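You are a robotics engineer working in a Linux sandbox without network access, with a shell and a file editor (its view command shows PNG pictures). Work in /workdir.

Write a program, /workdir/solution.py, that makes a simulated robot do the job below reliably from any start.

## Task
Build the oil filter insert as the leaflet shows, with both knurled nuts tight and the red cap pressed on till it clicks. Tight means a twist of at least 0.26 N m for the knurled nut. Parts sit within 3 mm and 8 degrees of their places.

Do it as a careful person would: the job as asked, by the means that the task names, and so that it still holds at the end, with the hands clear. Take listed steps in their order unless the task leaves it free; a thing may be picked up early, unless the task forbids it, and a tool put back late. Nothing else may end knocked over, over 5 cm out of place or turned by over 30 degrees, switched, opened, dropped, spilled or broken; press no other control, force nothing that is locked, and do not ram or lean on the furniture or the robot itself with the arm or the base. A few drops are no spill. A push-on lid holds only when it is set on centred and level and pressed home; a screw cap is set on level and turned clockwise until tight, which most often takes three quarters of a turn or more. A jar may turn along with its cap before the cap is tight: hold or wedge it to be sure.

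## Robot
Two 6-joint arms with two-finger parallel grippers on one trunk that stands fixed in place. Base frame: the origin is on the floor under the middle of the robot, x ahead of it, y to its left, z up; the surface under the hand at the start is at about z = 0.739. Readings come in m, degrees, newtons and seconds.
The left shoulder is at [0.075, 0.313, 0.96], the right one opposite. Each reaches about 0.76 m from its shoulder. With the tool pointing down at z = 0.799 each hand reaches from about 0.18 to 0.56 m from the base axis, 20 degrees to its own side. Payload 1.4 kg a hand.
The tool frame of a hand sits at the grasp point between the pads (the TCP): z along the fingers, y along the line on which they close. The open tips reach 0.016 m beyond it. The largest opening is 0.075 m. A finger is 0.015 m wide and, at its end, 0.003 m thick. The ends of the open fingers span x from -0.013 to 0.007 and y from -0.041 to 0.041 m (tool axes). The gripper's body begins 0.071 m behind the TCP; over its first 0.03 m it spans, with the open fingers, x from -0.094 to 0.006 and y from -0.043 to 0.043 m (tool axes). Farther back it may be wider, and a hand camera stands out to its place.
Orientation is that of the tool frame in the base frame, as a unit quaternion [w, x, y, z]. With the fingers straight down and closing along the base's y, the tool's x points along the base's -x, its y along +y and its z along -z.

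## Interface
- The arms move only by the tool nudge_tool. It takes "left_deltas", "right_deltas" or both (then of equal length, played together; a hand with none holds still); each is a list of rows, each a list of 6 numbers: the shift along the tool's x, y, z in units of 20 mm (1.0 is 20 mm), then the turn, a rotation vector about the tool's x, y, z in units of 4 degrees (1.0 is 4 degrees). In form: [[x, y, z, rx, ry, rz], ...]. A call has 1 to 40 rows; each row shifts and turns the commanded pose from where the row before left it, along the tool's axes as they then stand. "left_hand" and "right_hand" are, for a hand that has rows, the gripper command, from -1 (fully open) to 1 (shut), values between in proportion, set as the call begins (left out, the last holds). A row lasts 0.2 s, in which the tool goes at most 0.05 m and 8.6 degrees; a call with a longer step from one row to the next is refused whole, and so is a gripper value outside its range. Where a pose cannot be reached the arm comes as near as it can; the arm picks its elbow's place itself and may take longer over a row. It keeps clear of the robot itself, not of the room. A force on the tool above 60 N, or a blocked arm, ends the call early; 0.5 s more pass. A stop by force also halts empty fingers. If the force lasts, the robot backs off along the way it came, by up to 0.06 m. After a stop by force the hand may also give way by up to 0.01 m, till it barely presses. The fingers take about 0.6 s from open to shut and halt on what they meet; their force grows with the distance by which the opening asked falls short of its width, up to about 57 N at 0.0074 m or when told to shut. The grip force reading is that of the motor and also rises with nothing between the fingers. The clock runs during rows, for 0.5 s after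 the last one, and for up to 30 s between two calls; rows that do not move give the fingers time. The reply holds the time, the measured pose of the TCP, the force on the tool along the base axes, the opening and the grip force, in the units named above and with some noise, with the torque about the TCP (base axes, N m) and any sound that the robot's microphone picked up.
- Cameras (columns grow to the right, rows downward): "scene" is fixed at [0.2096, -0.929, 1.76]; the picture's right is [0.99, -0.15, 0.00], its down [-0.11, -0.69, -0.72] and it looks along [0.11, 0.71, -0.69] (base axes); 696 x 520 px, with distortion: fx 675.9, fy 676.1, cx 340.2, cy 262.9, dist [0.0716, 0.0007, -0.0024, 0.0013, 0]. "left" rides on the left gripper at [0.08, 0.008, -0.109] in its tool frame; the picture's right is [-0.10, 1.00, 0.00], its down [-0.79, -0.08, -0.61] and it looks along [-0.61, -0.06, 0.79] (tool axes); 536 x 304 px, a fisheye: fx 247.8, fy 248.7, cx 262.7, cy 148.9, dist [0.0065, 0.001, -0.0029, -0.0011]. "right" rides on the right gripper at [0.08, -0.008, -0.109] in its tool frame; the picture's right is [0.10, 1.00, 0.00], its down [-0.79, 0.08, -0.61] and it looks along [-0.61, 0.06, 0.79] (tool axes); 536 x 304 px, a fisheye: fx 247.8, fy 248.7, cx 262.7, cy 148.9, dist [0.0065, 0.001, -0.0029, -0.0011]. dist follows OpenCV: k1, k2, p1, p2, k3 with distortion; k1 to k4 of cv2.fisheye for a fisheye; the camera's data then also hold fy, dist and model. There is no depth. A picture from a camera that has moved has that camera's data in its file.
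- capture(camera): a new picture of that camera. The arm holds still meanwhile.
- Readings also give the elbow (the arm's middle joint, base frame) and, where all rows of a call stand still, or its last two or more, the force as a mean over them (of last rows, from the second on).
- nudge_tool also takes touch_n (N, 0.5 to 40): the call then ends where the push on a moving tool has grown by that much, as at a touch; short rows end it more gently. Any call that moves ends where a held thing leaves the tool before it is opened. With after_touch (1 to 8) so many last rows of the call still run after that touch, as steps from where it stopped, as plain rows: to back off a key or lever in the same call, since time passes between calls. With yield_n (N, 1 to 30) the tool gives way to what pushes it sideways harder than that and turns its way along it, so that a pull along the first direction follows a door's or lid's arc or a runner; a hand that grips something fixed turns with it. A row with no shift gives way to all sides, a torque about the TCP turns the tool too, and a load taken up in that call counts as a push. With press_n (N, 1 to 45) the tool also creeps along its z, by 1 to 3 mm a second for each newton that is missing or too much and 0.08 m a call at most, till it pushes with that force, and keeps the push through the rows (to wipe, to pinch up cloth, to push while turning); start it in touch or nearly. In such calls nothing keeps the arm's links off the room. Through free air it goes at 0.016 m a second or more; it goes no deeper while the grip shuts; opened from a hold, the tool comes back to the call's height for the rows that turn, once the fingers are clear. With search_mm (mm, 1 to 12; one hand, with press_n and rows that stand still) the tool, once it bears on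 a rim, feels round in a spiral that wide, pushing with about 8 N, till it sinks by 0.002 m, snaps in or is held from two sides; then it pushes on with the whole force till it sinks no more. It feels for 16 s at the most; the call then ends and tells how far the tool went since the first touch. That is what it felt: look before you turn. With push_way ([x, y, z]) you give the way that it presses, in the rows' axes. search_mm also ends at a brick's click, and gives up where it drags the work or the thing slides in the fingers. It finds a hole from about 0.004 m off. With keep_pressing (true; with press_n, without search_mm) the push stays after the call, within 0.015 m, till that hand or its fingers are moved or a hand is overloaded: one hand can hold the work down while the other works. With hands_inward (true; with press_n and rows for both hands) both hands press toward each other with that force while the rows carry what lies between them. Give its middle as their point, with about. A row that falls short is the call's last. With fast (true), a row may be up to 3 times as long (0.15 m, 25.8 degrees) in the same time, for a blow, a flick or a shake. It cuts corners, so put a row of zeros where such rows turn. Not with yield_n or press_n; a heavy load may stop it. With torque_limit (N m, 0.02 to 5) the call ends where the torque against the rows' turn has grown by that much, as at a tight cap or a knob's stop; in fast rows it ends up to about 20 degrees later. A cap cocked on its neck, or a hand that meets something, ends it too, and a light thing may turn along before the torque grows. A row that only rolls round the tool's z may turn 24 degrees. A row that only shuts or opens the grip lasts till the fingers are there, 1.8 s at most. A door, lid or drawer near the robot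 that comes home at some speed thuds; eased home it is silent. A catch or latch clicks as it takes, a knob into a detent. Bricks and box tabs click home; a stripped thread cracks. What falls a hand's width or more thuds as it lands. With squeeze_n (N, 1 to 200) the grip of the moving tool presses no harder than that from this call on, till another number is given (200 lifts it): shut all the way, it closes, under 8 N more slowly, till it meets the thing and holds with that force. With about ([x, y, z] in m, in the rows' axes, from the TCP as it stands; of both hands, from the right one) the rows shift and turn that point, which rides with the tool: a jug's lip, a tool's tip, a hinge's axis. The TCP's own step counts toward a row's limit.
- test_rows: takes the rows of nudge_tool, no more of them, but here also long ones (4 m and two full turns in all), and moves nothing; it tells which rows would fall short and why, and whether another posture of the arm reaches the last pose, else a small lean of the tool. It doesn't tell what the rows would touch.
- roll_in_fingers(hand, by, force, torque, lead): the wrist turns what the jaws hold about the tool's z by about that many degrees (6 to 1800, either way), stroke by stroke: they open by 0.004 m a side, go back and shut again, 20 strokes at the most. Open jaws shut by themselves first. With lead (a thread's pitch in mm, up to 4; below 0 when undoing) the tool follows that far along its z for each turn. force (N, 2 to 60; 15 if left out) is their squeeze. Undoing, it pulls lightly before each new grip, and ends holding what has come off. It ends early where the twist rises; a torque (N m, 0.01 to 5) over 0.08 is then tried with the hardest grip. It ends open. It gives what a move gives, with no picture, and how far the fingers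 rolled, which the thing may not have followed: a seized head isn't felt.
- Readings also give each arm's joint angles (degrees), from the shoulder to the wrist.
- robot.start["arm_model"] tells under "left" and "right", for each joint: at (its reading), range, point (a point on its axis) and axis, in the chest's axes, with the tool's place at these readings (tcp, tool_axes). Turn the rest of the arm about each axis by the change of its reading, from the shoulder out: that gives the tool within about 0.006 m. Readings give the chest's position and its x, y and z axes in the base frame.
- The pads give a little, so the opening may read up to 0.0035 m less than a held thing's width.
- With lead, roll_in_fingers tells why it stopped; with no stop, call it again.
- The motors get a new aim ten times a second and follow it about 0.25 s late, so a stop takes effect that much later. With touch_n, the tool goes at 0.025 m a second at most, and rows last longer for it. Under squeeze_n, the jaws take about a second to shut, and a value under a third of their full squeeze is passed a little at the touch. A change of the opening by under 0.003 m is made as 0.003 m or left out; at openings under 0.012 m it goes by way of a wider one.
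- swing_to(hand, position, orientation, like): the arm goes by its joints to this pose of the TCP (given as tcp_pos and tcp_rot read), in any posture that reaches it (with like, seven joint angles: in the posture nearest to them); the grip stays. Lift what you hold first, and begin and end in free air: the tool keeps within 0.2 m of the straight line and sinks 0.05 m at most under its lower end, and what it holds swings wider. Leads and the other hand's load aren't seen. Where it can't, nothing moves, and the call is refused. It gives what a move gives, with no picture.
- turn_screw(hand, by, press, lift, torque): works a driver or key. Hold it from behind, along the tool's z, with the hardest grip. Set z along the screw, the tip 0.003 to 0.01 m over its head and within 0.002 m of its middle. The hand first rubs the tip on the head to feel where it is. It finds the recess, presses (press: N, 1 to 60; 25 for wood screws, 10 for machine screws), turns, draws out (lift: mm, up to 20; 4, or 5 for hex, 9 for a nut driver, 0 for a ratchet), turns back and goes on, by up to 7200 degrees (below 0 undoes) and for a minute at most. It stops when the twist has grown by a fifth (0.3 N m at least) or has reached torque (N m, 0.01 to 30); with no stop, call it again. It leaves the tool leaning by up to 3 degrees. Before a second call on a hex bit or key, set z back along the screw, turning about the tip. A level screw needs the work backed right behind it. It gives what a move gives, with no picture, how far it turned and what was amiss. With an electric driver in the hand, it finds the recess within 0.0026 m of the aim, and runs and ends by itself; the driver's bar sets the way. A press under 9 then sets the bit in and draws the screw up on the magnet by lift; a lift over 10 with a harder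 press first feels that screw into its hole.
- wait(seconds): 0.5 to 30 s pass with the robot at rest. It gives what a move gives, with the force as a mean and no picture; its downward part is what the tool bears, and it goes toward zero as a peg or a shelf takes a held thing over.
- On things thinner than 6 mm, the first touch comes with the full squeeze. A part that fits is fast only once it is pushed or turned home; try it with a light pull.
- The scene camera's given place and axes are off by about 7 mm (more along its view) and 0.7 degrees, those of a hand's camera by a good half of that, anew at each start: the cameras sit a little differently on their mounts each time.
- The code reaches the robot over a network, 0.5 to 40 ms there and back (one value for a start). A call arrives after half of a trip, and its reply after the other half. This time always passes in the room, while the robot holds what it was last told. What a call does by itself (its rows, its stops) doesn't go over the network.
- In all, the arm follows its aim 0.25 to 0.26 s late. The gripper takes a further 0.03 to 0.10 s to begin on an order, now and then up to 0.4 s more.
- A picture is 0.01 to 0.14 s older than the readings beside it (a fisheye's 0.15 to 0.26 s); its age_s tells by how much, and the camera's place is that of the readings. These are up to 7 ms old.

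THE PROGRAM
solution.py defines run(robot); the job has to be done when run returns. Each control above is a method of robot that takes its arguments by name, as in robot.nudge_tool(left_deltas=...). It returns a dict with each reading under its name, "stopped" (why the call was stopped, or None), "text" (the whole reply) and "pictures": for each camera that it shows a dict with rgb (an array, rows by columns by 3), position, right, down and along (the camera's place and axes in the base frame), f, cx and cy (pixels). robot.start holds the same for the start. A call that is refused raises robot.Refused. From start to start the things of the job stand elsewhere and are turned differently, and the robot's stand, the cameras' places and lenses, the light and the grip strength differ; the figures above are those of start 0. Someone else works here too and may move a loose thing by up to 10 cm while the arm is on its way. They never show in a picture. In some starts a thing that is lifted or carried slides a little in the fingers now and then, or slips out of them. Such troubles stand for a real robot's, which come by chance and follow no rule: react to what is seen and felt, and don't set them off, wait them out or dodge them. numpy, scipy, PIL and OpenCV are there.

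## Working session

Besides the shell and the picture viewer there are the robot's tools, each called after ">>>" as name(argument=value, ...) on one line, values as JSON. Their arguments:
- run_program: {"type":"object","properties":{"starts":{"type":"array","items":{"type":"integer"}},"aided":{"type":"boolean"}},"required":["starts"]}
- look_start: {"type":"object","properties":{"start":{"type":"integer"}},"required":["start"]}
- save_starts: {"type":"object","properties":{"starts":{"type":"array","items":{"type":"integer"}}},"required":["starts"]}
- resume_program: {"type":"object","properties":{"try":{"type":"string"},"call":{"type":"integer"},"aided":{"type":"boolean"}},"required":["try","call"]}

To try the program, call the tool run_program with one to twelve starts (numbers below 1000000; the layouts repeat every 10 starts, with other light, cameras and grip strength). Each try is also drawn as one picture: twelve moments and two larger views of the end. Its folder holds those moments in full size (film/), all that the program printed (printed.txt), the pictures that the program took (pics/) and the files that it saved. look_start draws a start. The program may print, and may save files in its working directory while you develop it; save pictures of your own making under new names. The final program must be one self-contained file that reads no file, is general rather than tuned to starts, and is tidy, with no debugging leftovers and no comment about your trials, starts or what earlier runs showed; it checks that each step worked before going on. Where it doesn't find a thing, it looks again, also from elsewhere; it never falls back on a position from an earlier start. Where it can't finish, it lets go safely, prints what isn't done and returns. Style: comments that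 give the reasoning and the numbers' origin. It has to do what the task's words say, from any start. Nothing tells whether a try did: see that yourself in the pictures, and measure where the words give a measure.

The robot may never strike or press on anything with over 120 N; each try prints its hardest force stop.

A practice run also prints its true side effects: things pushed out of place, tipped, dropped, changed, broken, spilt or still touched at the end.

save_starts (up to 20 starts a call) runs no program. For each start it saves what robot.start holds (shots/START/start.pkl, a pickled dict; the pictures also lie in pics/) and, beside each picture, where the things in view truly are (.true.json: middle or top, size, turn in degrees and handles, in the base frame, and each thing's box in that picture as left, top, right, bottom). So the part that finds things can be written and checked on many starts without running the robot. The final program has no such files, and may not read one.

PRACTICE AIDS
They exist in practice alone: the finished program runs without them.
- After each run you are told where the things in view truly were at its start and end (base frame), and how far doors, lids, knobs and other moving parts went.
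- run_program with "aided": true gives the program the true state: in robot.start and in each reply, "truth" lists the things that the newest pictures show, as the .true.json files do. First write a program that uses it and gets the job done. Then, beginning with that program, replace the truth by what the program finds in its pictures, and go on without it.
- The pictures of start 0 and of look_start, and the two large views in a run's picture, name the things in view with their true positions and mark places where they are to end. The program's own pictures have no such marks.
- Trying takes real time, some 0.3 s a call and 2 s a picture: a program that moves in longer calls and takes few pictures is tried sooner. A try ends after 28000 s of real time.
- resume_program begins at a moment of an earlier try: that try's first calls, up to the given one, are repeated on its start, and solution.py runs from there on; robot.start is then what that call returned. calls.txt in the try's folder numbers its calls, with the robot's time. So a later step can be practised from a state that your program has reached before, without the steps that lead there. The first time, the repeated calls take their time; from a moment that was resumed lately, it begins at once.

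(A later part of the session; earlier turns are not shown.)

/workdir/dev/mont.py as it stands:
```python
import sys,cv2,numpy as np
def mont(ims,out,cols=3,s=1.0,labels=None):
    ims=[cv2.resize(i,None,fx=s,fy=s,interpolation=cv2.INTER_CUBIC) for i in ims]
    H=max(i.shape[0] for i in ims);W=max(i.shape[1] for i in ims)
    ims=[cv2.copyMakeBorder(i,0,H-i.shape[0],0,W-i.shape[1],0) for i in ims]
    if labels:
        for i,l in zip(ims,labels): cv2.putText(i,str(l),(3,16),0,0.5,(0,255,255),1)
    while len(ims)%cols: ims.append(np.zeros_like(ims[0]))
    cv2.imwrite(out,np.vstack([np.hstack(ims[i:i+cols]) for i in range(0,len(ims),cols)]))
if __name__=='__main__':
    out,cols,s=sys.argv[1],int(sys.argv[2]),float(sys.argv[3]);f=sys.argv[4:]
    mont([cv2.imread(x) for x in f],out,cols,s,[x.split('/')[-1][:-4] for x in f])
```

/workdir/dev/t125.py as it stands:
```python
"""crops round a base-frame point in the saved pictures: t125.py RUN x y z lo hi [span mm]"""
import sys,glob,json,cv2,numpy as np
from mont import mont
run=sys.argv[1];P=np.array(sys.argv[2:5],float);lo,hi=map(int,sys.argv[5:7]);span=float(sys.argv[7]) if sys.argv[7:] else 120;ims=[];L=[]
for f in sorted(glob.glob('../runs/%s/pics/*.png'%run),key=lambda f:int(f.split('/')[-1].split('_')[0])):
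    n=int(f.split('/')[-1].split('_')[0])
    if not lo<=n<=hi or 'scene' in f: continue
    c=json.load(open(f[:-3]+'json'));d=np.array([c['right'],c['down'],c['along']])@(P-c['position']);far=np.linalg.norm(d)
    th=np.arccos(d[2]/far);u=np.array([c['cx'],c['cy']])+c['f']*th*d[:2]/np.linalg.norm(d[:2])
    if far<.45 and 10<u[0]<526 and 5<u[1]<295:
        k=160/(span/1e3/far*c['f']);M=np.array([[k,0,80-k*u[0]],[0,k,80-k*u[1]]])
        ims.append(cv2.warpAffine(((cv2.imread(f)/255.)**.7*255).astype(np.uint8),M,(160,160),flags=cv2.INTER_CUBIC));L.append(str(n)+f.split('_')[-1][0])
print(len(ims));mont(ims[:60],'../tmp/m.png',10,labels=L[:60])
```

>>> run_program(starts=[122,123,124,125,126,127,128,129,130,131], aided=false)

```text
start 122: the program ran to its end; ended at 2451 s after 1173 calls; force stops 0; side effects: none; picture: runs/107_start122/film.png
truly, at the start (base frame, m): filter candle middle [0.449, 0.291, 0.804], turned -92.0 degrees; filter candle middle [0.505, 0.288, 0.804], turned -92.0 degrees; filter candle middle [0.447, 0.235, 0.804], turned -92.0 degrees; filter candle middle [0.503, 0.232, 0.804], turned -92.0 degrees; filter candle middle [0.492, -0.105, 0.804], turned -83.0 degrees; filter candle middle [0.548, -0.098, 0.804], turned -83.0 degrees; filter candle middle [0.5, -0.161, 0.804], turned -83.0 degrees; filter candle middle [0.555, -0.154, 0.804], turned -83.0 degrees; distance tube middle [0.525, 0.481, 0.815], turned -101.0 degrees; distance tube middle [0.504, 0.367, 0.815], turned -101.0 degrees; bronze bush middle [0.426, 0.449, 0.747], turned -129.0 degrees; drive shaft middle [0.514, 0.424, 0.819], turned -101.0 degrees; top plate middle [0.529, -0.278, 0.744], turned -88.0 degrees; gear wheel middle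 [0.393, -0.076, 0.74], turned 79.0 degrees; retaining cap middle [0.583, 0.219, 0.74], turned 79.0 degrees; knurled nut middle [0.527, -0.04, 0.741], turned 82.0 degrees
truly, at the end (base frame, m): filter candle middle [0.527, 0.116, 0.82], turned -83.0 degrees; filter candle middle [0.529, 0.018, 0.82], turned -119.0 degrees; filter candle middle [0.507, 0.047, 0.82], turned -134.0 degrees; filter candle middle [0.597, 0.117, 0.82], turned -103.0 degrees; filter candle middle [0.619, 0.088, 0.82], turned -83.0 degrees; filter candle middle [0.62, 0.051, 0.82], turned -65.0 degrees; filter candle middle [0.505, 0.085, 0.82], turned -59.0 degrees; filter candle middle [0.599, 0.02, 0.82], turned -68.0 degrees; distance tube middle [0.562, 0.127, 0.823], turned -172.0 degrees; distance tube middle [0.565, 0.008, 0.823], turned -129.0 degrees; top plate middle [0.563, 0.068, 0.884], turned -89.0 degrees; gear wheel middle [0.563, 0.067, 0.903], turned -51.0 degrees; retaining cap middle [0.563, 0.067, 0.918], turned -2.0 degrees; knurled nut middle [0.565, 0.008, 0.887], turned 25.0 degrees; knurled nut middle [0.562, 0.128, 0.887], turned -50.0 degrees; red hydraulic hose middle [0.445, -0.408, 0.738]
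Looking again, since the cap did not click.
Found a stray gear.
Found a stray cap.
Looking again, since no hand can bring a gear to its place.
Found a stray gear.
Found a stray cap.
The oil filter insert is built.

start 123: the program ran to its end; ended at 1816 s after 849 calls; force stops 0; side effects: none; picture: runs/107_start123/film.png
truly, at the start (base frame, m): filter candle middle [0.373, 0.377, 0.802], turned -79.0 degrees; filter candle middle [0.428, 0.388, 0.802], turned -79.0 degrees; filter candle middle [0.384, 0.322, 0.802], turned -79.0 degrees; filter candle middle [0.439, 0.333, 0.802], turned -79.0 degrees; filter candle middle [0.471, -0.008, 0.802], turned -88.0 degrees; filter candle middle [0.527, -0.006, 0.802], turned -88.0 degrees; filter candle middle [0.474, -0.064, 0.802], turned -88.0 degrees; filter candle middle [0.53, -0.062, 0.802], turned -88.0 degrees; distance tube middle [0.377, 0.578, 0.813], turned -94.0 degrees; distance tube middle [0.368, 0.463, 0.813], turned -94.0 degrees; bronze bush middle [0.527, 0.344, 0.745], turned 39.0 degrees; drive shaft middle [0.372, 0.52, 0.817], turned -94.0 degrees; top plate middle [0.593, -0.191, 0.742], turned 13.0 degrees; gear wheel middle [0.355, -0.099, 0.738], turned -98.0 degrees; retaining cap middle [0.247, 0.508, 0.738], turned -43.0 degrees; knurled nut middle [0.426, -0.25, 0.739], turned -118.0 degrees
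truly, at the end (base frame, m): filter candle middle [0.528, 0.127, 0.818], turned -91.0 degrees; filter candle middle [0.501, 0.193, 0.818], turned -131.0 degrees; filter candle middle [0.508, 0.095, 0.818], turned -101.0 degrees; filter candle middle [0.525, 0.165, 0.818], turned -100.0 degrees; filter candle middle [0.432, 0.188, 0.818], turned -56.0 degrees; filter candle middle [0.414, 0.12, 0.818], turned -122.0 degrees; filter candle middle [0.438, 0.091, 0.818], turned -81.0 degrees; filter candle middle [0.412, 0.156, 0.818], turned -61.0 degrees; top plate middle [0.469, 0.142, 0.882], turned 94.0 degrees; gear wheel middle [0.47, 0.142, 0.9], turned -89.0 degrees; retaining cap middle [0.47, 0.142, 0.916], turned -138.0 degrees; knurled nut middle [0.474, 0.082, 0.885], turned -86.0 degrees; knurled nut middle [0.466, 0.202, 0.885], turned 63.0 degrees; shaft holder middle [0.371, 0.518, 0.759], turned -94.0 degrees; red hydraulic hose middle [0.393, -0.364, 0.736]; hose plug middle [0.487, -0.454, 0.74], turned -49.0 degrees
Looking again, since the top plate is not where it should be.
The oil filter insert is built.

start 124: the program ran to its end; ended at 1745 s after 809 calls; force stops 0; side effects: none; picture: runs/107_start124/film.png
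truly, at the start (base frame, m): filter candle middle [0.325, 0.239, 0.807], turned -107.0 degrees; filter candle middle [0.378, 0.223, 0.807], turned -107.0 degrees; filter candle middle [0.308, 0.186, 0.807], turned -107.0 degrees; filter candle middle [0.362, 0.169, 0.807], turned -107.0 degrees; filter candle middle [0.452, -0.162, 0.807], turned -92.0 degrees; filter candle middle [0.508, -0.164, 0.807], turned -92.0 degrees; filter candle middle [0.45, -0.218, 0.807], turned -92.0 degrees; filter candle middle [0.506, -0.22, 0.807], turned -92.0 degrees; distance tube middle [0.415, 0.426, 0.818], turned -75.0 degrees; distance tube middle [0.444, 0.314, 0.818], turned -75.0 degrees; bronze bush middle [0.561, 0.118, 0.75], turned -82.0 degrees; drive shaft middle [0.43, 0.37, 0.822], turned -75.0 degrees; top plate middle [0.439, -0.354, 0.747], turned -99.0 degrees; gear wheel middle [0.305, -0.094, 0.743], turned -133.0 degrees; retaining cap middle [0.326, 0.014, 0.743], turned -164.0 degrees; knurled nut middle [0.303, -0.349, 0.744], turned 39.0 degrees
truly, at the end (base frame, m): filter candle middle [0.515, 0.041, 0.823], turned -135.0 degrees; filter candle middle [0.535, 0.011, 0.823], turned -154.0 degrees; filter candle middle [0.438, -0.051, 0.823], turned -99.0 degrees; filter candle middle [0.445, 0.046, 0.823], turned -90.0 degrees; filter candle middle [0.418, -0.019, 0.823], turned -105.0 degrees; filter candle middle [0.509, -0.055, 0.823], turned -79.0 degrees; filter candle middle [0.421, 0.019, 0.823], turned -64.0 degrees; filter candle middle [0.533, -0.027, 0.823], turned -34.0 degrees; distance tube middle [0.481, 0.055, 0.826], turned -140.0 degrees; top plate middle [0.476, -0.004, 0.887], turned -94.0 degrees; gear wheel middle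 [0.477, -0.005, 0.906], turned -132.0 degrees; retaining cap middle [0.477, -0.005, 0.921], turned -159.0 degrees; knurled nut middle [0.481, 0.055, 0.89], turned 122.0 degrees; knurled nut middle [0.473, -0.064, 0.89], turned 64.0 degrees; red hydraulic hose middle [0.339, -0.473, 0.741]; shaft holder middle [0.429, 0.369, 0.764], turned -75.0 degrees
The oil filter insert is built.

start 125: the program ran to its end; ended at 2105 s after 766 calls; force stops 1, the hardest at 82 N; side effects: none; picture: runs/107_start125/film.png
truly, at the start (base frame, m): filter candle middle [0.449, 0.222, 0.809], turned -86.0 degrees; filter candle middle [0.504, 0.227, 0.809], turned -86.0 degrees; filter candle middle [0.453, 0.167, 0.809], turned -86.0 degrees; filter candle middle [0.509, 0.171, 0.809], turned -86.0 degrees; filter candle middle [0.376, -0.137, 0.809], turned -101.0 degrees; filter candle middle [0.431, -0.148, 0.809], turned -101.0 degrees; filter candle middle [0.365, -0.192, 0.809], turned -101.0 degrees; filter candle middle [0.42, -0.203, 0.809], turned -101.0 degrees; distance tube middle [0.472, 0.423, 0.819], turned -123.0 degrees; distance tube middle [0.408, 0.326, 0.819], turned -123.0 degrees; bronze bush middle [0.608, 0.251, 0.752], turned -173.0 degrees; drive shaft middle [0.44, 0.374, 0.823], turned -123.0 degrees; top plate middle [0.529, -0.34, 0.748], turned 98.0 degrees; gear wheel middle [0.367, 0.057, 0.744], turned 125.0 degrees; retaining cap middle [0.385, 0.173, 0.745], turned -123.0 degrees; knurled nut middle [0.578, 0.191, 0.745], turned 106.0 degrees
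truly, at the end (base frame, m): filter candle middle [0.449, 0.222, 0.809], turned -86.0 degrees; filter candle middle [0.504, 0.227, 0.809], turned -86.0 degrees; filter candle middle [0.453, 0.167, 0.809], turned -86.0 degrees; filter candle middle [0.509, 0.171, 0.809], turned -86.0 degrees; filter candle middle [0.376, -0.137, 0.809], turned -101.0 degrees; filter candle middle [0.431, -0.148, 0.809], turned -101.0 degrees; filter candle middle [0.365, -0.192, 0.809], turned -101.0 degrees; filter candle middle [0.42, -0.203, 0.809], turned -101.0 degrees; distance tube middle [0.472, 0.423, 0.819], turned -123.0 degrees; distance tube middle [0.408, 0.326, 0.819], turned -123.0 degrees; bronze bush middle [0.312, -0.418, 0.752], turned 50.0 degrees; drive shaft middle [0.665, -0.086, 0.747], turned 53.0 degrees; top plate middle [0.529, -0.34, 0.748], turned 98.0 degrees; gear wheel middle [0.367, 0.057, 0.744], turned 125.0 degrees; retaining cap middle [0.385, 0.173, 0.745], turned -123.0 degrees; knurled nut middle [0.578, 0.191, 0.745], turned 106.0 degrees
Looking again, since the left arm was stopped in row 2 (left hand): the force on the tool passed its limit at 82 N (the readings are from after the stop); the commanded pose is now the measured one.
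Found a stray bush.
Found a stray shaft.
Looking again, since the bush slipped out of the fingers.
Found a stray bush.
Found a stray shaft.
Looking again, since the bush slipped out of the fingers.
Found a stray bush.
Found a stray shaft.
Looking again, since no hand can bring a bush to its place.
Found a stray bush.
Found a stray shaft.
Looking again, since no hand can bring a bush to its place.
Found a stray bush.
Found a stray shaft.
Looking again, since no hand can bring a bush to its place.
Found a stray bush.
Found a stray shaft.
Looking again, since no hand can bring a bush to its place.
Found a stray bush.
Found a stray shaft.
Looking again, since no hand can bring a bush to its place.
Found a stray bush.
Found a stray shaft.
Giving up: too many attempts at the bush.
Not done: bush, shaft, candle, candle, candle, candle, candle, candle, candle, candle, tube, tube, top plate, nut, nut, gear, cap.

start 126: the program ran to its end; ended at 2153 s after 1045 calls; force stops 0; side effects: none; picture: runs/107_start126/film.png
truly, at the start (base frame, m): filter candle middle [0.467, 0.229, 0.809], turned -103.0 degrees; filter candle middle [0.521, 0.217, 0.809], turned -103.0 degrees; filter candle middle [0.454, 0.174, 0.809], turned -103.0 degrees; filter candle middle [0.509, 0.162, 0.809], turned -103.0 degrees; filter candle middle [0.424, -0.158, 0.809], turned -87.0 degrees; filter candle middle [0.48, -0.155, 0.809], turned -87.0 degrees; filter candle middle [0.427, -0.214, 0.809], turned -87.0 degrees; filter candle middle [0.483, -0.211, 0.809], turned -87.0 degrees; distance tube middle [0.567, 0.418, 0.82], turned -94.0 degrees; distance tube middle [0.559, 0.302, 0.82], turned -94.0 degrees; bronze bush middle [0.383, 0.063, 0.752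], turned -48.0 degrees; drive shaft middle [0.563, 0.36, 0.824], turned -94.0 degrees; top plate middle [0.616, -0.349, 0.748], turned 3.0 degrees; gear wheel middle [0.385, -0.041, 0.744], turned -11.0 degrees; retaining cap middle [0.467, 0.347, 0.745], turned -15.0 degrees; knurled nut middle [0.456, 0.099, 0.745], turned 171.0 degrees
truly, at the end (base frame, m): filter candle middle [0.538, 0.037, 0.825], turned -106.0 degrees; filter candle middle [0.628, 0.004, 0.825], turned -116.0 degrees; filter candle middle [0.608, 0.035, 0.825], turned -84.0 degrees; filter candle middle [0.513, -0.03, 0.825], turned -114.0 degrees; filter candle middle [0.514, 0.008, 0.825], turned -85.0 degrees; filter candle middle [0.627, -0.033, 0.825], turned -25.0 degrees; filter candle middle [0.534, -0.06, 0.825], turned -90.0 degrees; filter candle middle [0.604, -0.062, 0.825], turned -102.0 degrees; distance tube middle [0.573, 0.048, 0.828], turned -175.0 degrees; distance tube middle [0.568, -0.073, 0.828], turned -124.0 degrees; bronze bush middle [0.57, -0.013, 0.775], turned 97.0 degrees; top plate middle [0.571, -0.013, 0.889], turned 87.0 degrees; gear wheel middle [0.571, -0.012, 0.907], turned -3.0 degrees; retaining cap middle [0.571, -0.012, 0.922], turned -51.0 degrees; knurled nut middle [0.573, 0.048, 0.892], turned 35.0 degrees; knurled nut middle [0.569, -0.072, 0.892], turned -90.0 degrees
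Looking again, since the gear is not where it should be.
The oil filter insert is built.

start 127: the program ran to its end; ended at 1737 s after 807 calls; force stops 0; side effects: none; picture: runs/107_start127/film.png
truly, at the start (base frame, m): filter candle middle [0.372, 0.3, 0.815], turned -92.0 degrees; filter candle middle [0.428, 0.298, 0.815], turned -92.0 degrees; filter candle middle [0.37, 0.244, 0.815], turned -92.0 degrees; filter candle middle [0.426, 0.242, 0.815], turned -92.0 degrees; filter candle middle [0.489, -0.063, 0.815], turned -73.0 degrees; filter candle middle [0.543, -0.047, 0.815], turned -73.0 degrees; filter candle middle [0.506, -0.117, 0.815], turned -73.0 degrees; filter candle middle [0.56, -0.1, 0.815], turned -73.0 degrees; distance tube middle [0.535, 0.511, 0.825], turned -84.0 degrees; distance tube middle [0.547, 0.396, 0.825], turned -84.0 degrees; bronze bush middle [0.33, 0.011, 0.758], turned 0.0 degrees; drive shaft middle [0.541, 0.454, 0.83], turned -84.0 degrees; top plate middle [0.496, -0.264, 0.754], turned 108.0 degrees; gear wheel middle [0.347, -0.24, 0.75], turned 151.0 degrees; retaining cap middle [0.577, 0.26, 0.751], turned 59.0 degrees; knurled nut middle [0.427, -0.043, 0.751], turned 101.0 degrees
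truly, at the end (base frame, m): filter candle middle [0.578, 0.117, 0.831], turned -139.0 degrees; filter candle middle [0.493, 0.041, 0.831], turned -114.0 degrees; filter candle middle [0.554, 0.145, 0.831], turned -104.0 degrees; filter candle middle [0.483, 0.137, 0.831], turned -59.0 degrees; filter candle middle [0.582, 0.081, 0.831], turned -54.0 degrees; filter candle middle [0.469, 0.068, 0.831], turned -104.0 degrees; filter candle middle [0.564, 0.049, 0.831], turned -64.0 degrees; filter candle middle [0.465, 0.106, 0.831], turned -49.0 degrees; distance tube middle [0.529, 0.034, 0.833], turned -125.0 degrees; distance tube middle [0.517, 0.152, 0.833], turned -109.0 degrees; top plate middle [0.524, 0.093, 0.895], turned 97.0 degrees; gear wheel middle [0.523, 0.093, 0.913], turned -175.0 degrees; retaining cap middle [0.523, 0.093, 0.928], turned 39.0 degrees; knurled nut middle [0.53, 0.034, 0.898], turned 93.0 degrees; knurled nut middle [0.517, 0.153, 0.898], turned 134.0 degrees; red hydraulic hose middle [0.466, -0.416, 0.749]
The oil filter insert is built.

start 128: the program ran to its end; ended at 1709 s after 782 calls; force stops 0; side effects: none; picture: runs/107_start128/film.png
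truly, at the start (base frame, m): filter candle middle [0.413, 0.223, 0.81], turned -73.0 degrees; filter candle middle [0.467, 0.239, 0.81], turned -73.0 degrees; filter candle middle [0.429, 0.169, 0.81], turned -73.0 degrees; filter candle middle [0.483, 0.185, 0.81], turned -73.0 degrees; filter candle middle [0.418, -0.134, 0.81], turned -87.0 degrees; filter candle middle [0.473, -0.13, 0.81], turned -87.0 degrees; filter candle middle [0.421, -0.189, 0.81], turned -87.0 degrees; filter candle middle [0.477, -0.186, 0.81], turned -87.0 degrees; distance tube middle [0.525, 0.437, 0.821], turned -58.0 degrees; distance tube middle [0.587, 0.338, 0.821], turned -58.0 degrees; bronze bush middle [0.427, 0.379, 0.753], turned 179.0 degrees; drive shaft middle [0.556, 0.388, 0.825], turned -58.0 degrees; top plate middle [0.53, -0.344, 0.749], turned -73.0 degrees; gear wheel middle [0.339, -0.216, 0.745], turned 96.0 degrees; retaining cap middle [0.321, 0.046, 0.746], turned 51.0 degrees; knurled nut middle [0.345, -0.008, 0.746], turned 63.0 degrees
truly, at the end (base frame, m): filter candle middle [0.472, -0.044, 0.826], turned -94.0 degrees; filter candle middle [0.548, 0.048, 0.826], turned -93.0 degrees; filter candle middle [0.452, -0.013, 0.826], turned -119.0 degrees; filter candle middle [0.478, 0.052, 0.826], turned -53.0 degrees; filter candle middle [0.568, 0.018, 0.826], turned -88.0 degrees; filter candle middle [0.566, -0.019, 0.826], turned -48.0 degrees; filter candle middle [0.454, 0.024, 0.826], turned -48.0 degrees; filter candle middle [0.543, -0.048, 0.826], turned -69.0 degrees; distance tube middle [0.513, 0.063, 0.829], turned -136.0 degrees; distance tube middle [0.507, -0.058, 0.829], turned -88.0 degrees; bronze bush middle [0.51,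 0.003, 0.776], turned 134.0 degrees; top plate middle [0.51, 0.002, 0.89], turned -94.0 degrees; gear wheel middle [0.51, 0.002, 0.908], turned 87.0 degrees; retaining cap middle [0.51, 0.002, 0.924], turned 56.0 degrees; knurled nut middle [0.507, -0.058, 0.893], turned 51.0 degrees; knurled nut middle [0.513, 0.062, 0.893], turned -179.0 degrees
The oil filter insert is built.

start 129: the program ran to its end; ended at 2004 s after 997 calls; force stops 0; side effects: none; picture: runs/107_start129/film.png
truly, at the start (base frame, m): filter candle middle [0.502, 0.186, 0.812], turned -86.0 degrees; filter candle middle [0.558, 0.19, 0.812], turned -86.0 degrees; filter candle middle [0.506, 0.13, 0.812], turned -86.0 degrees; filter candle middle [0.562, 0.134, 0.812], turned -86.0 degrees; filter candle middle [0.382, -0.18, 0.812], turned -78.0 degrees; filter candle middle [0.437, -0.168, 0.812], turned -78.0 degrees; filter candle middle [0.394, -0.235, 0.812], turned -78.0 degrees; filter candle middle [0.448, -0.223, 0.812], turned -78.0 degrees; distance tube middle [0.493, 0.395, 0.823], turned -54.0 degrees; distance tube middle [0.561, 0.302, 0.823], turned -54.0 degrees; bronze bush middle [0.394, 0.274, 0.755], turned -54.0 degrees; drive shaft middle [0.527, 0.348, 0.827], turned -54.0 degrees; top plate middle [0.648, -0.341, 0.751], turned -169.0 degrees; gear wheel middle [0.503, -0.373, 0.747], turned -107.0 degrees; retaining cap middle [0.446, -0.061, 0.748], turned -177.0 degrees; knurled nut middle [0.482, 0.067, 0.748], turned -161.0 degrees
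truly, at the end (base frame, m): filter candle middle [0.592, 0.01, 0.828], turned -90.0 degrees; filter candle middle [0.502, -0.029, 0.828], turned -105.0 degrees; filter candle middle [0.53, -0.094, 0.828], turned -100.0 degrees; filter candle middle [0.506, -0.065, 0.828], turned -140.0 degrees; filter candle middle [0.619, -0.055, 0.828], turned -51.0 degrees; filter candle middle [0.616, -0.018, 0.828], turned -55.0 degrees; filter candle middle [0.521, 0.004, 0.828], turned -56.0 degrees; filter candle middle [0.6, -0.087, 0.828], turned -69.0 degrees; distance tube middle [0.566, -0.101, 0.831], turned -90.0 degrees; distance tube middle [0.556, 0.018, 0.831], turned -111.0 degrees; bronze bush middle [0.561, -0.042, 0.778], turned -69.0 degrees; drive shaft middle [0.56, -0.042, 0.847], turned -86.0 degrees; top plate middle [0.561, -0.042, 0.892], turned -86.0 degrees; gear wheel middle [0.56, -0.043, 0.91], turned -86.0 degrees; retaining cap middle [0.56, -0.042, 0.925], turned -164.0 degrees; knurled nut middle [0.555, 0.018, 0.895], turned -161.0 degrees
The oil filter insert is built.

start 130: the program ran to its end; ended at 1732 s after 801 calls; force stops 0; side effects: none; picture: runs/107_start130/film.png
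truly, at the start (base frame, m): filter candle middle [0.41, 0.287, 0.811], turned -86.0 degrees; filter candle middle [0.465, 0.291, 0.811], turned -86.0 degrees; filter candle middle [0.414, 0.231, 0.811], turned -86.0 degrees; filter candle middle [0.47, 0.235, 0.811], turned -86.0 degrees; filter candle middle [0.38, -0.123, 0.811], turned -89.0 degrees; filter candle middle [0.436, -0.122, 0.811], turned -89.0 degrees; filter candle middle [0.381, -0.179, 0.811], turned -89.0 degrees; filter candle middle [0.437, -0.178, 0.811], turned -89.0 degrees; distance tube middle [0.312, 0.464, 0.821], turned -84.0 degrees; distance tube middle [0.324, 0.348, 0.821], turned -84.0 degrees; bronze bush middle [0.312, 0.239, 0.754], turned -147.0 degrees; drive shaft middle [0.318, 0.406, 0.826], turned -84.0 degrees; top plate middle [0.48, -0.3, 0.75], turned -93.0 degrees; gear wheel middle [0.312, 0.013, 0.746], turned 176.0 degrees; retaining cap middle [0.409, 0.397, 0.747], turned -70.0 degrees; knurled nut middle [0.315, -0.076, 0.747], turned -8.0 degrees
truly, at the end (base frame, m): filter candle middle [0.506, 0.103, 0.827], turned -110.0 degrees; filter candle middle [0.435, 0.096, 0.827], turned -71.0 degrees; filter candle middle [0.529, 0.074, 0.827], turned -126.0 degrees; filter candle middle [0.442, 0.0, 0.827], turned -101.0 degrees; filter candle middle [0.532, 0.037, 0.827], turned -76.0 degrees; filter candle middle [0.416, 0.065, 0.827], turned -61.0 degrees; filter candle middle [0.419, 0.029, 0.827], turned -86.0 degrees; filter candle middle [0.513, 0.005, 0.827], turned -70.0 degrees; distance tube middle [0.47, 0.111, 0.829], turned -111.0 degrees; distance tube middle [0.478, -0.009, 0.829], turned -131.0 degrees; top plate middle [0.474,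 0.051, 0.891], turned -86.0 degrees; gear wheel middle [0.474, 0.051, 0.909], turned 179.0 degrees; retaining cap middle [0.474, 0.051, 0.924], turned -120.0 degrees; knurled nut middle [0.469, 0.111, 0.894], turned 19.0 degrees; knurled nut middle [0.478, -0.009, 0.894], turned 158.0 degrees; shaft holder middle [0.318, 0.406, 0.767], turned -84.0 degrees
The oil filter insert is built.

start 131: the program ran to its end; ended at 1923 s after 926 calls; force stops 0; side effects: none; picture: runs/107_start131/film.png
truly, at the start (base frame, m): filter candle middle [0.487, 0.209, 0.806], turned -94.0 degrees; filter candle middle [0.543, 0.205, 0.806], turned -94.0 degrees; filter candle middle [0.484, 0.153, 0.806], turned -94.0 degrees; filter candle middle [0.54, 0.149, 0.806], turned -94.0 degrees; filter candle middle [0.498, -0.122, 0.806], turned -103.0 degrees; filter candle middle [0.552, -0.135, 0.806], turned -103.0 degrees; filter candle middle [0.485, -0.177, 0.806], turned -103.0 degrees; filter candle middle [0.54, -0.19, 0.806], turned -103.0 degrees; distance tube middle [0.491, 0.444, 0.816], turned -116.0 degrees; distance tube middle [0.439, 0.34, 0.816], turned -116.0 degrees; bronze bush middle [0.631, 0.158, 0.749], turned -132.0 degrees; drive shaft middle [0.465, 0.392, 0.82], turned -116.0 degrees; top plate middle [0.524, -0.329, 0.745], turned -96.0 degrees; gear wheel middle [0.376, -0.211, 0.741], turned -92.0 degrees; retaining cap middle [0.686, 0.289, 0.742], turned 158.0 degrees; knurled nut middle [0.408, 0.106, 0.742], turned -160.0 degrees
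truly, at the end (base frame, m): filter candle middle [0.555, 0.05, 0.822], turned -79.0 degrees; filter candle middle [0.531, 0.022, 0.822], turned -118.0 degrees; filter candle middle [0.528, -0.015, 0.822], turned -99.0 degrees; filter candle middle [0.626, 0.046, 0.822], turned -104.0 degrees; filter candle middle [0.549, -0.046, 0.822], turned -125.0 degrees; filter candle middle [0.643, -0.023, 0.822], turned -89.0 degrees; filter candle middle [0.645, 0.014, 0.822], turned -94.0 degrees; filter candle middle [0.619, -0.051, 0.822], turned -88.0 degrees; distance tube middle [0.583, -0.059, 0.824], turned -164.0 degrees; distance tube middle [0.592, 0.06, 0.824], turned -176.0 degrees; top plate middle [0.586, 0.0, 0.885], turned -94.0 degrees; gear wheel middle [0.586, 0.0, 0.904], turned -75.0 degrees; retaining cap middle [0.586, 0.0, 0.919], turned 133.0 degrees; knurled nut middle [0.591, 0.06, 0.888], turned -167.0 degrees; knurled nut middle [0.583, -0.06, 0.888], turned 91.0 degrees; shaft holder middle [0.465, 0.392, 0.762], turned -116.0 degrees
The oil filter insert is built.
```

```bash
cd /workdir
cd dev; python t125.py 107_start129 0.561 -0.042 0.90 1020 1400 200; cp ../tmp/m.png ../tmp/m2.png
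```

```text
8
```

View /workdir/tmp/m2.png

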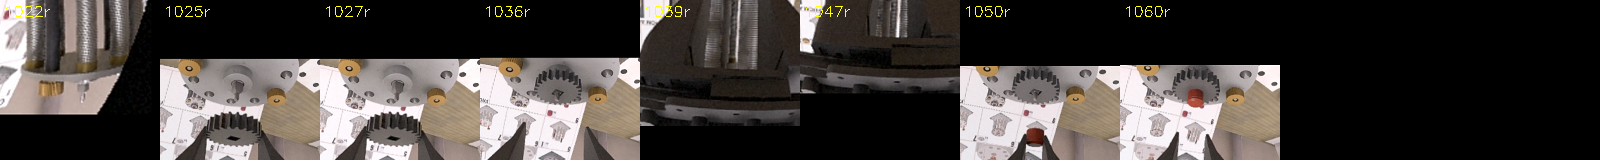

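View /workdir/runs/107_start125/film.png

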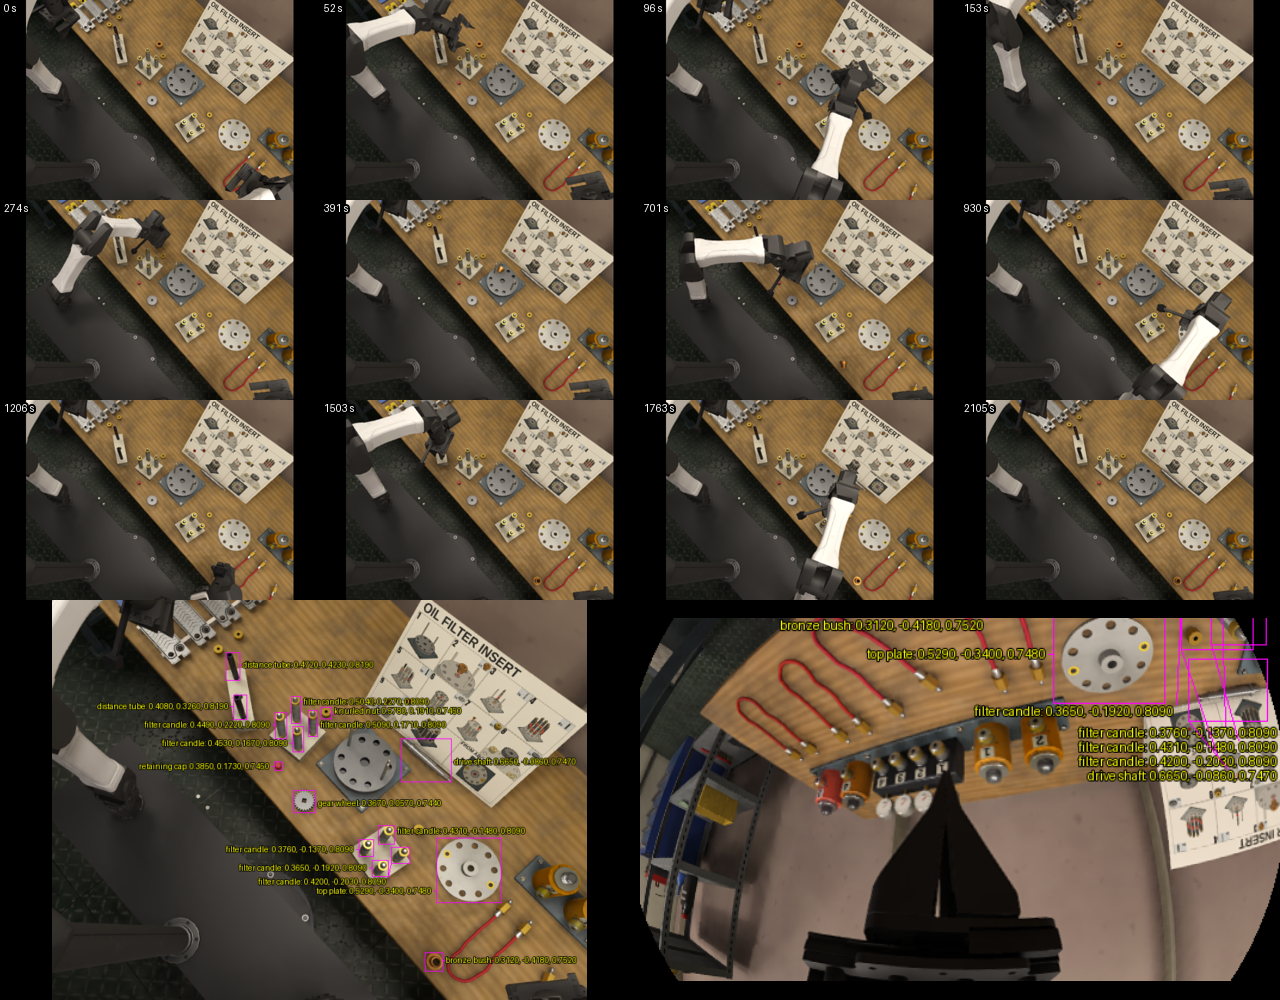

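```bash
cd /workdir && cmp solution.py tmp/final_107.py && cmp solution.py runs/107_start129/solution.py && echo same && grep -n -E "open\(|pickle|truth|\bsay\(|\bnote\(|imwrite|PRESS\b|TODO|\bstart [0-9]|run [0-9]" solution.py; grep -n "^import\|^from" solution.py; sed -n 1,28p solution.py; cd dev; python mont.py ../tmp/m.png 2 1.7 ../runs/107_start129/pics/1060_right.png ../runs/107_start129/pics/1036_right.png
```

```text
same
11:import collections
12:import contextlib
13:import functools
14:import itertools
16:import cv2
17:import numpy as np
18:from scipy.ndimage import gaussian_filter1d, maximum_filter
19:from scipy.spatial import ConvexHull
20:from scipy.spatial.distance import cdist
21:from scipy.spatial.transform import Rotation
"""Builds the oil filter insert: bush, shaft, 8 candles, 2 tubes, top plate, 2 nuts, gear, cap.

The arms' readings are several degrees off, so each arm first calibrates itself on the drilled
base, which is bolted to the bench. All later work is done in the base's frame, here "the world":
origin on the bench under the middle of the base, y along the line of the two tie rods, z up.
Parts are found and measured by laying their known outlines on the edges in the pictures.
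The base is too far off for a hand that points straight down, so every grasp leans; a small
planner chooses the hand, its lean and its heading for reach and clearance.
Lengths are in metres and angles in radians, unless a name or a comment says otherwise.
"""
import collections
import contextlib
import functools
import itertools

import cv2
import numpy as np
from scipy.ndimage import gaussian_filter1d, maximum_filter
from scipy.spatial import ConvexHull
from scipy.spatial.distance import cdist
from scipy.spatial.transform import Rotation

MM = 1e-3
DEG = np.pi / 180
EX, EY, EZ = np.eye(3)
norm = np.linalg.norm
```

View /workdir/tmp/m.png

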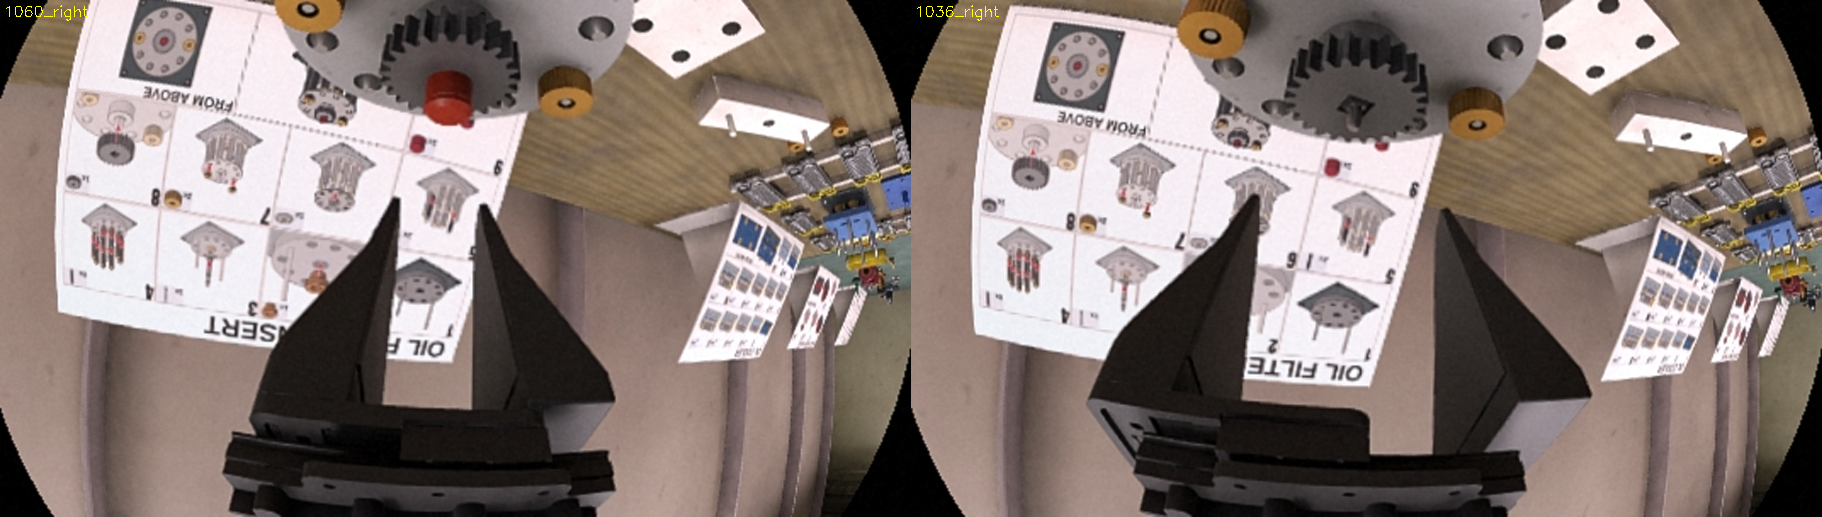

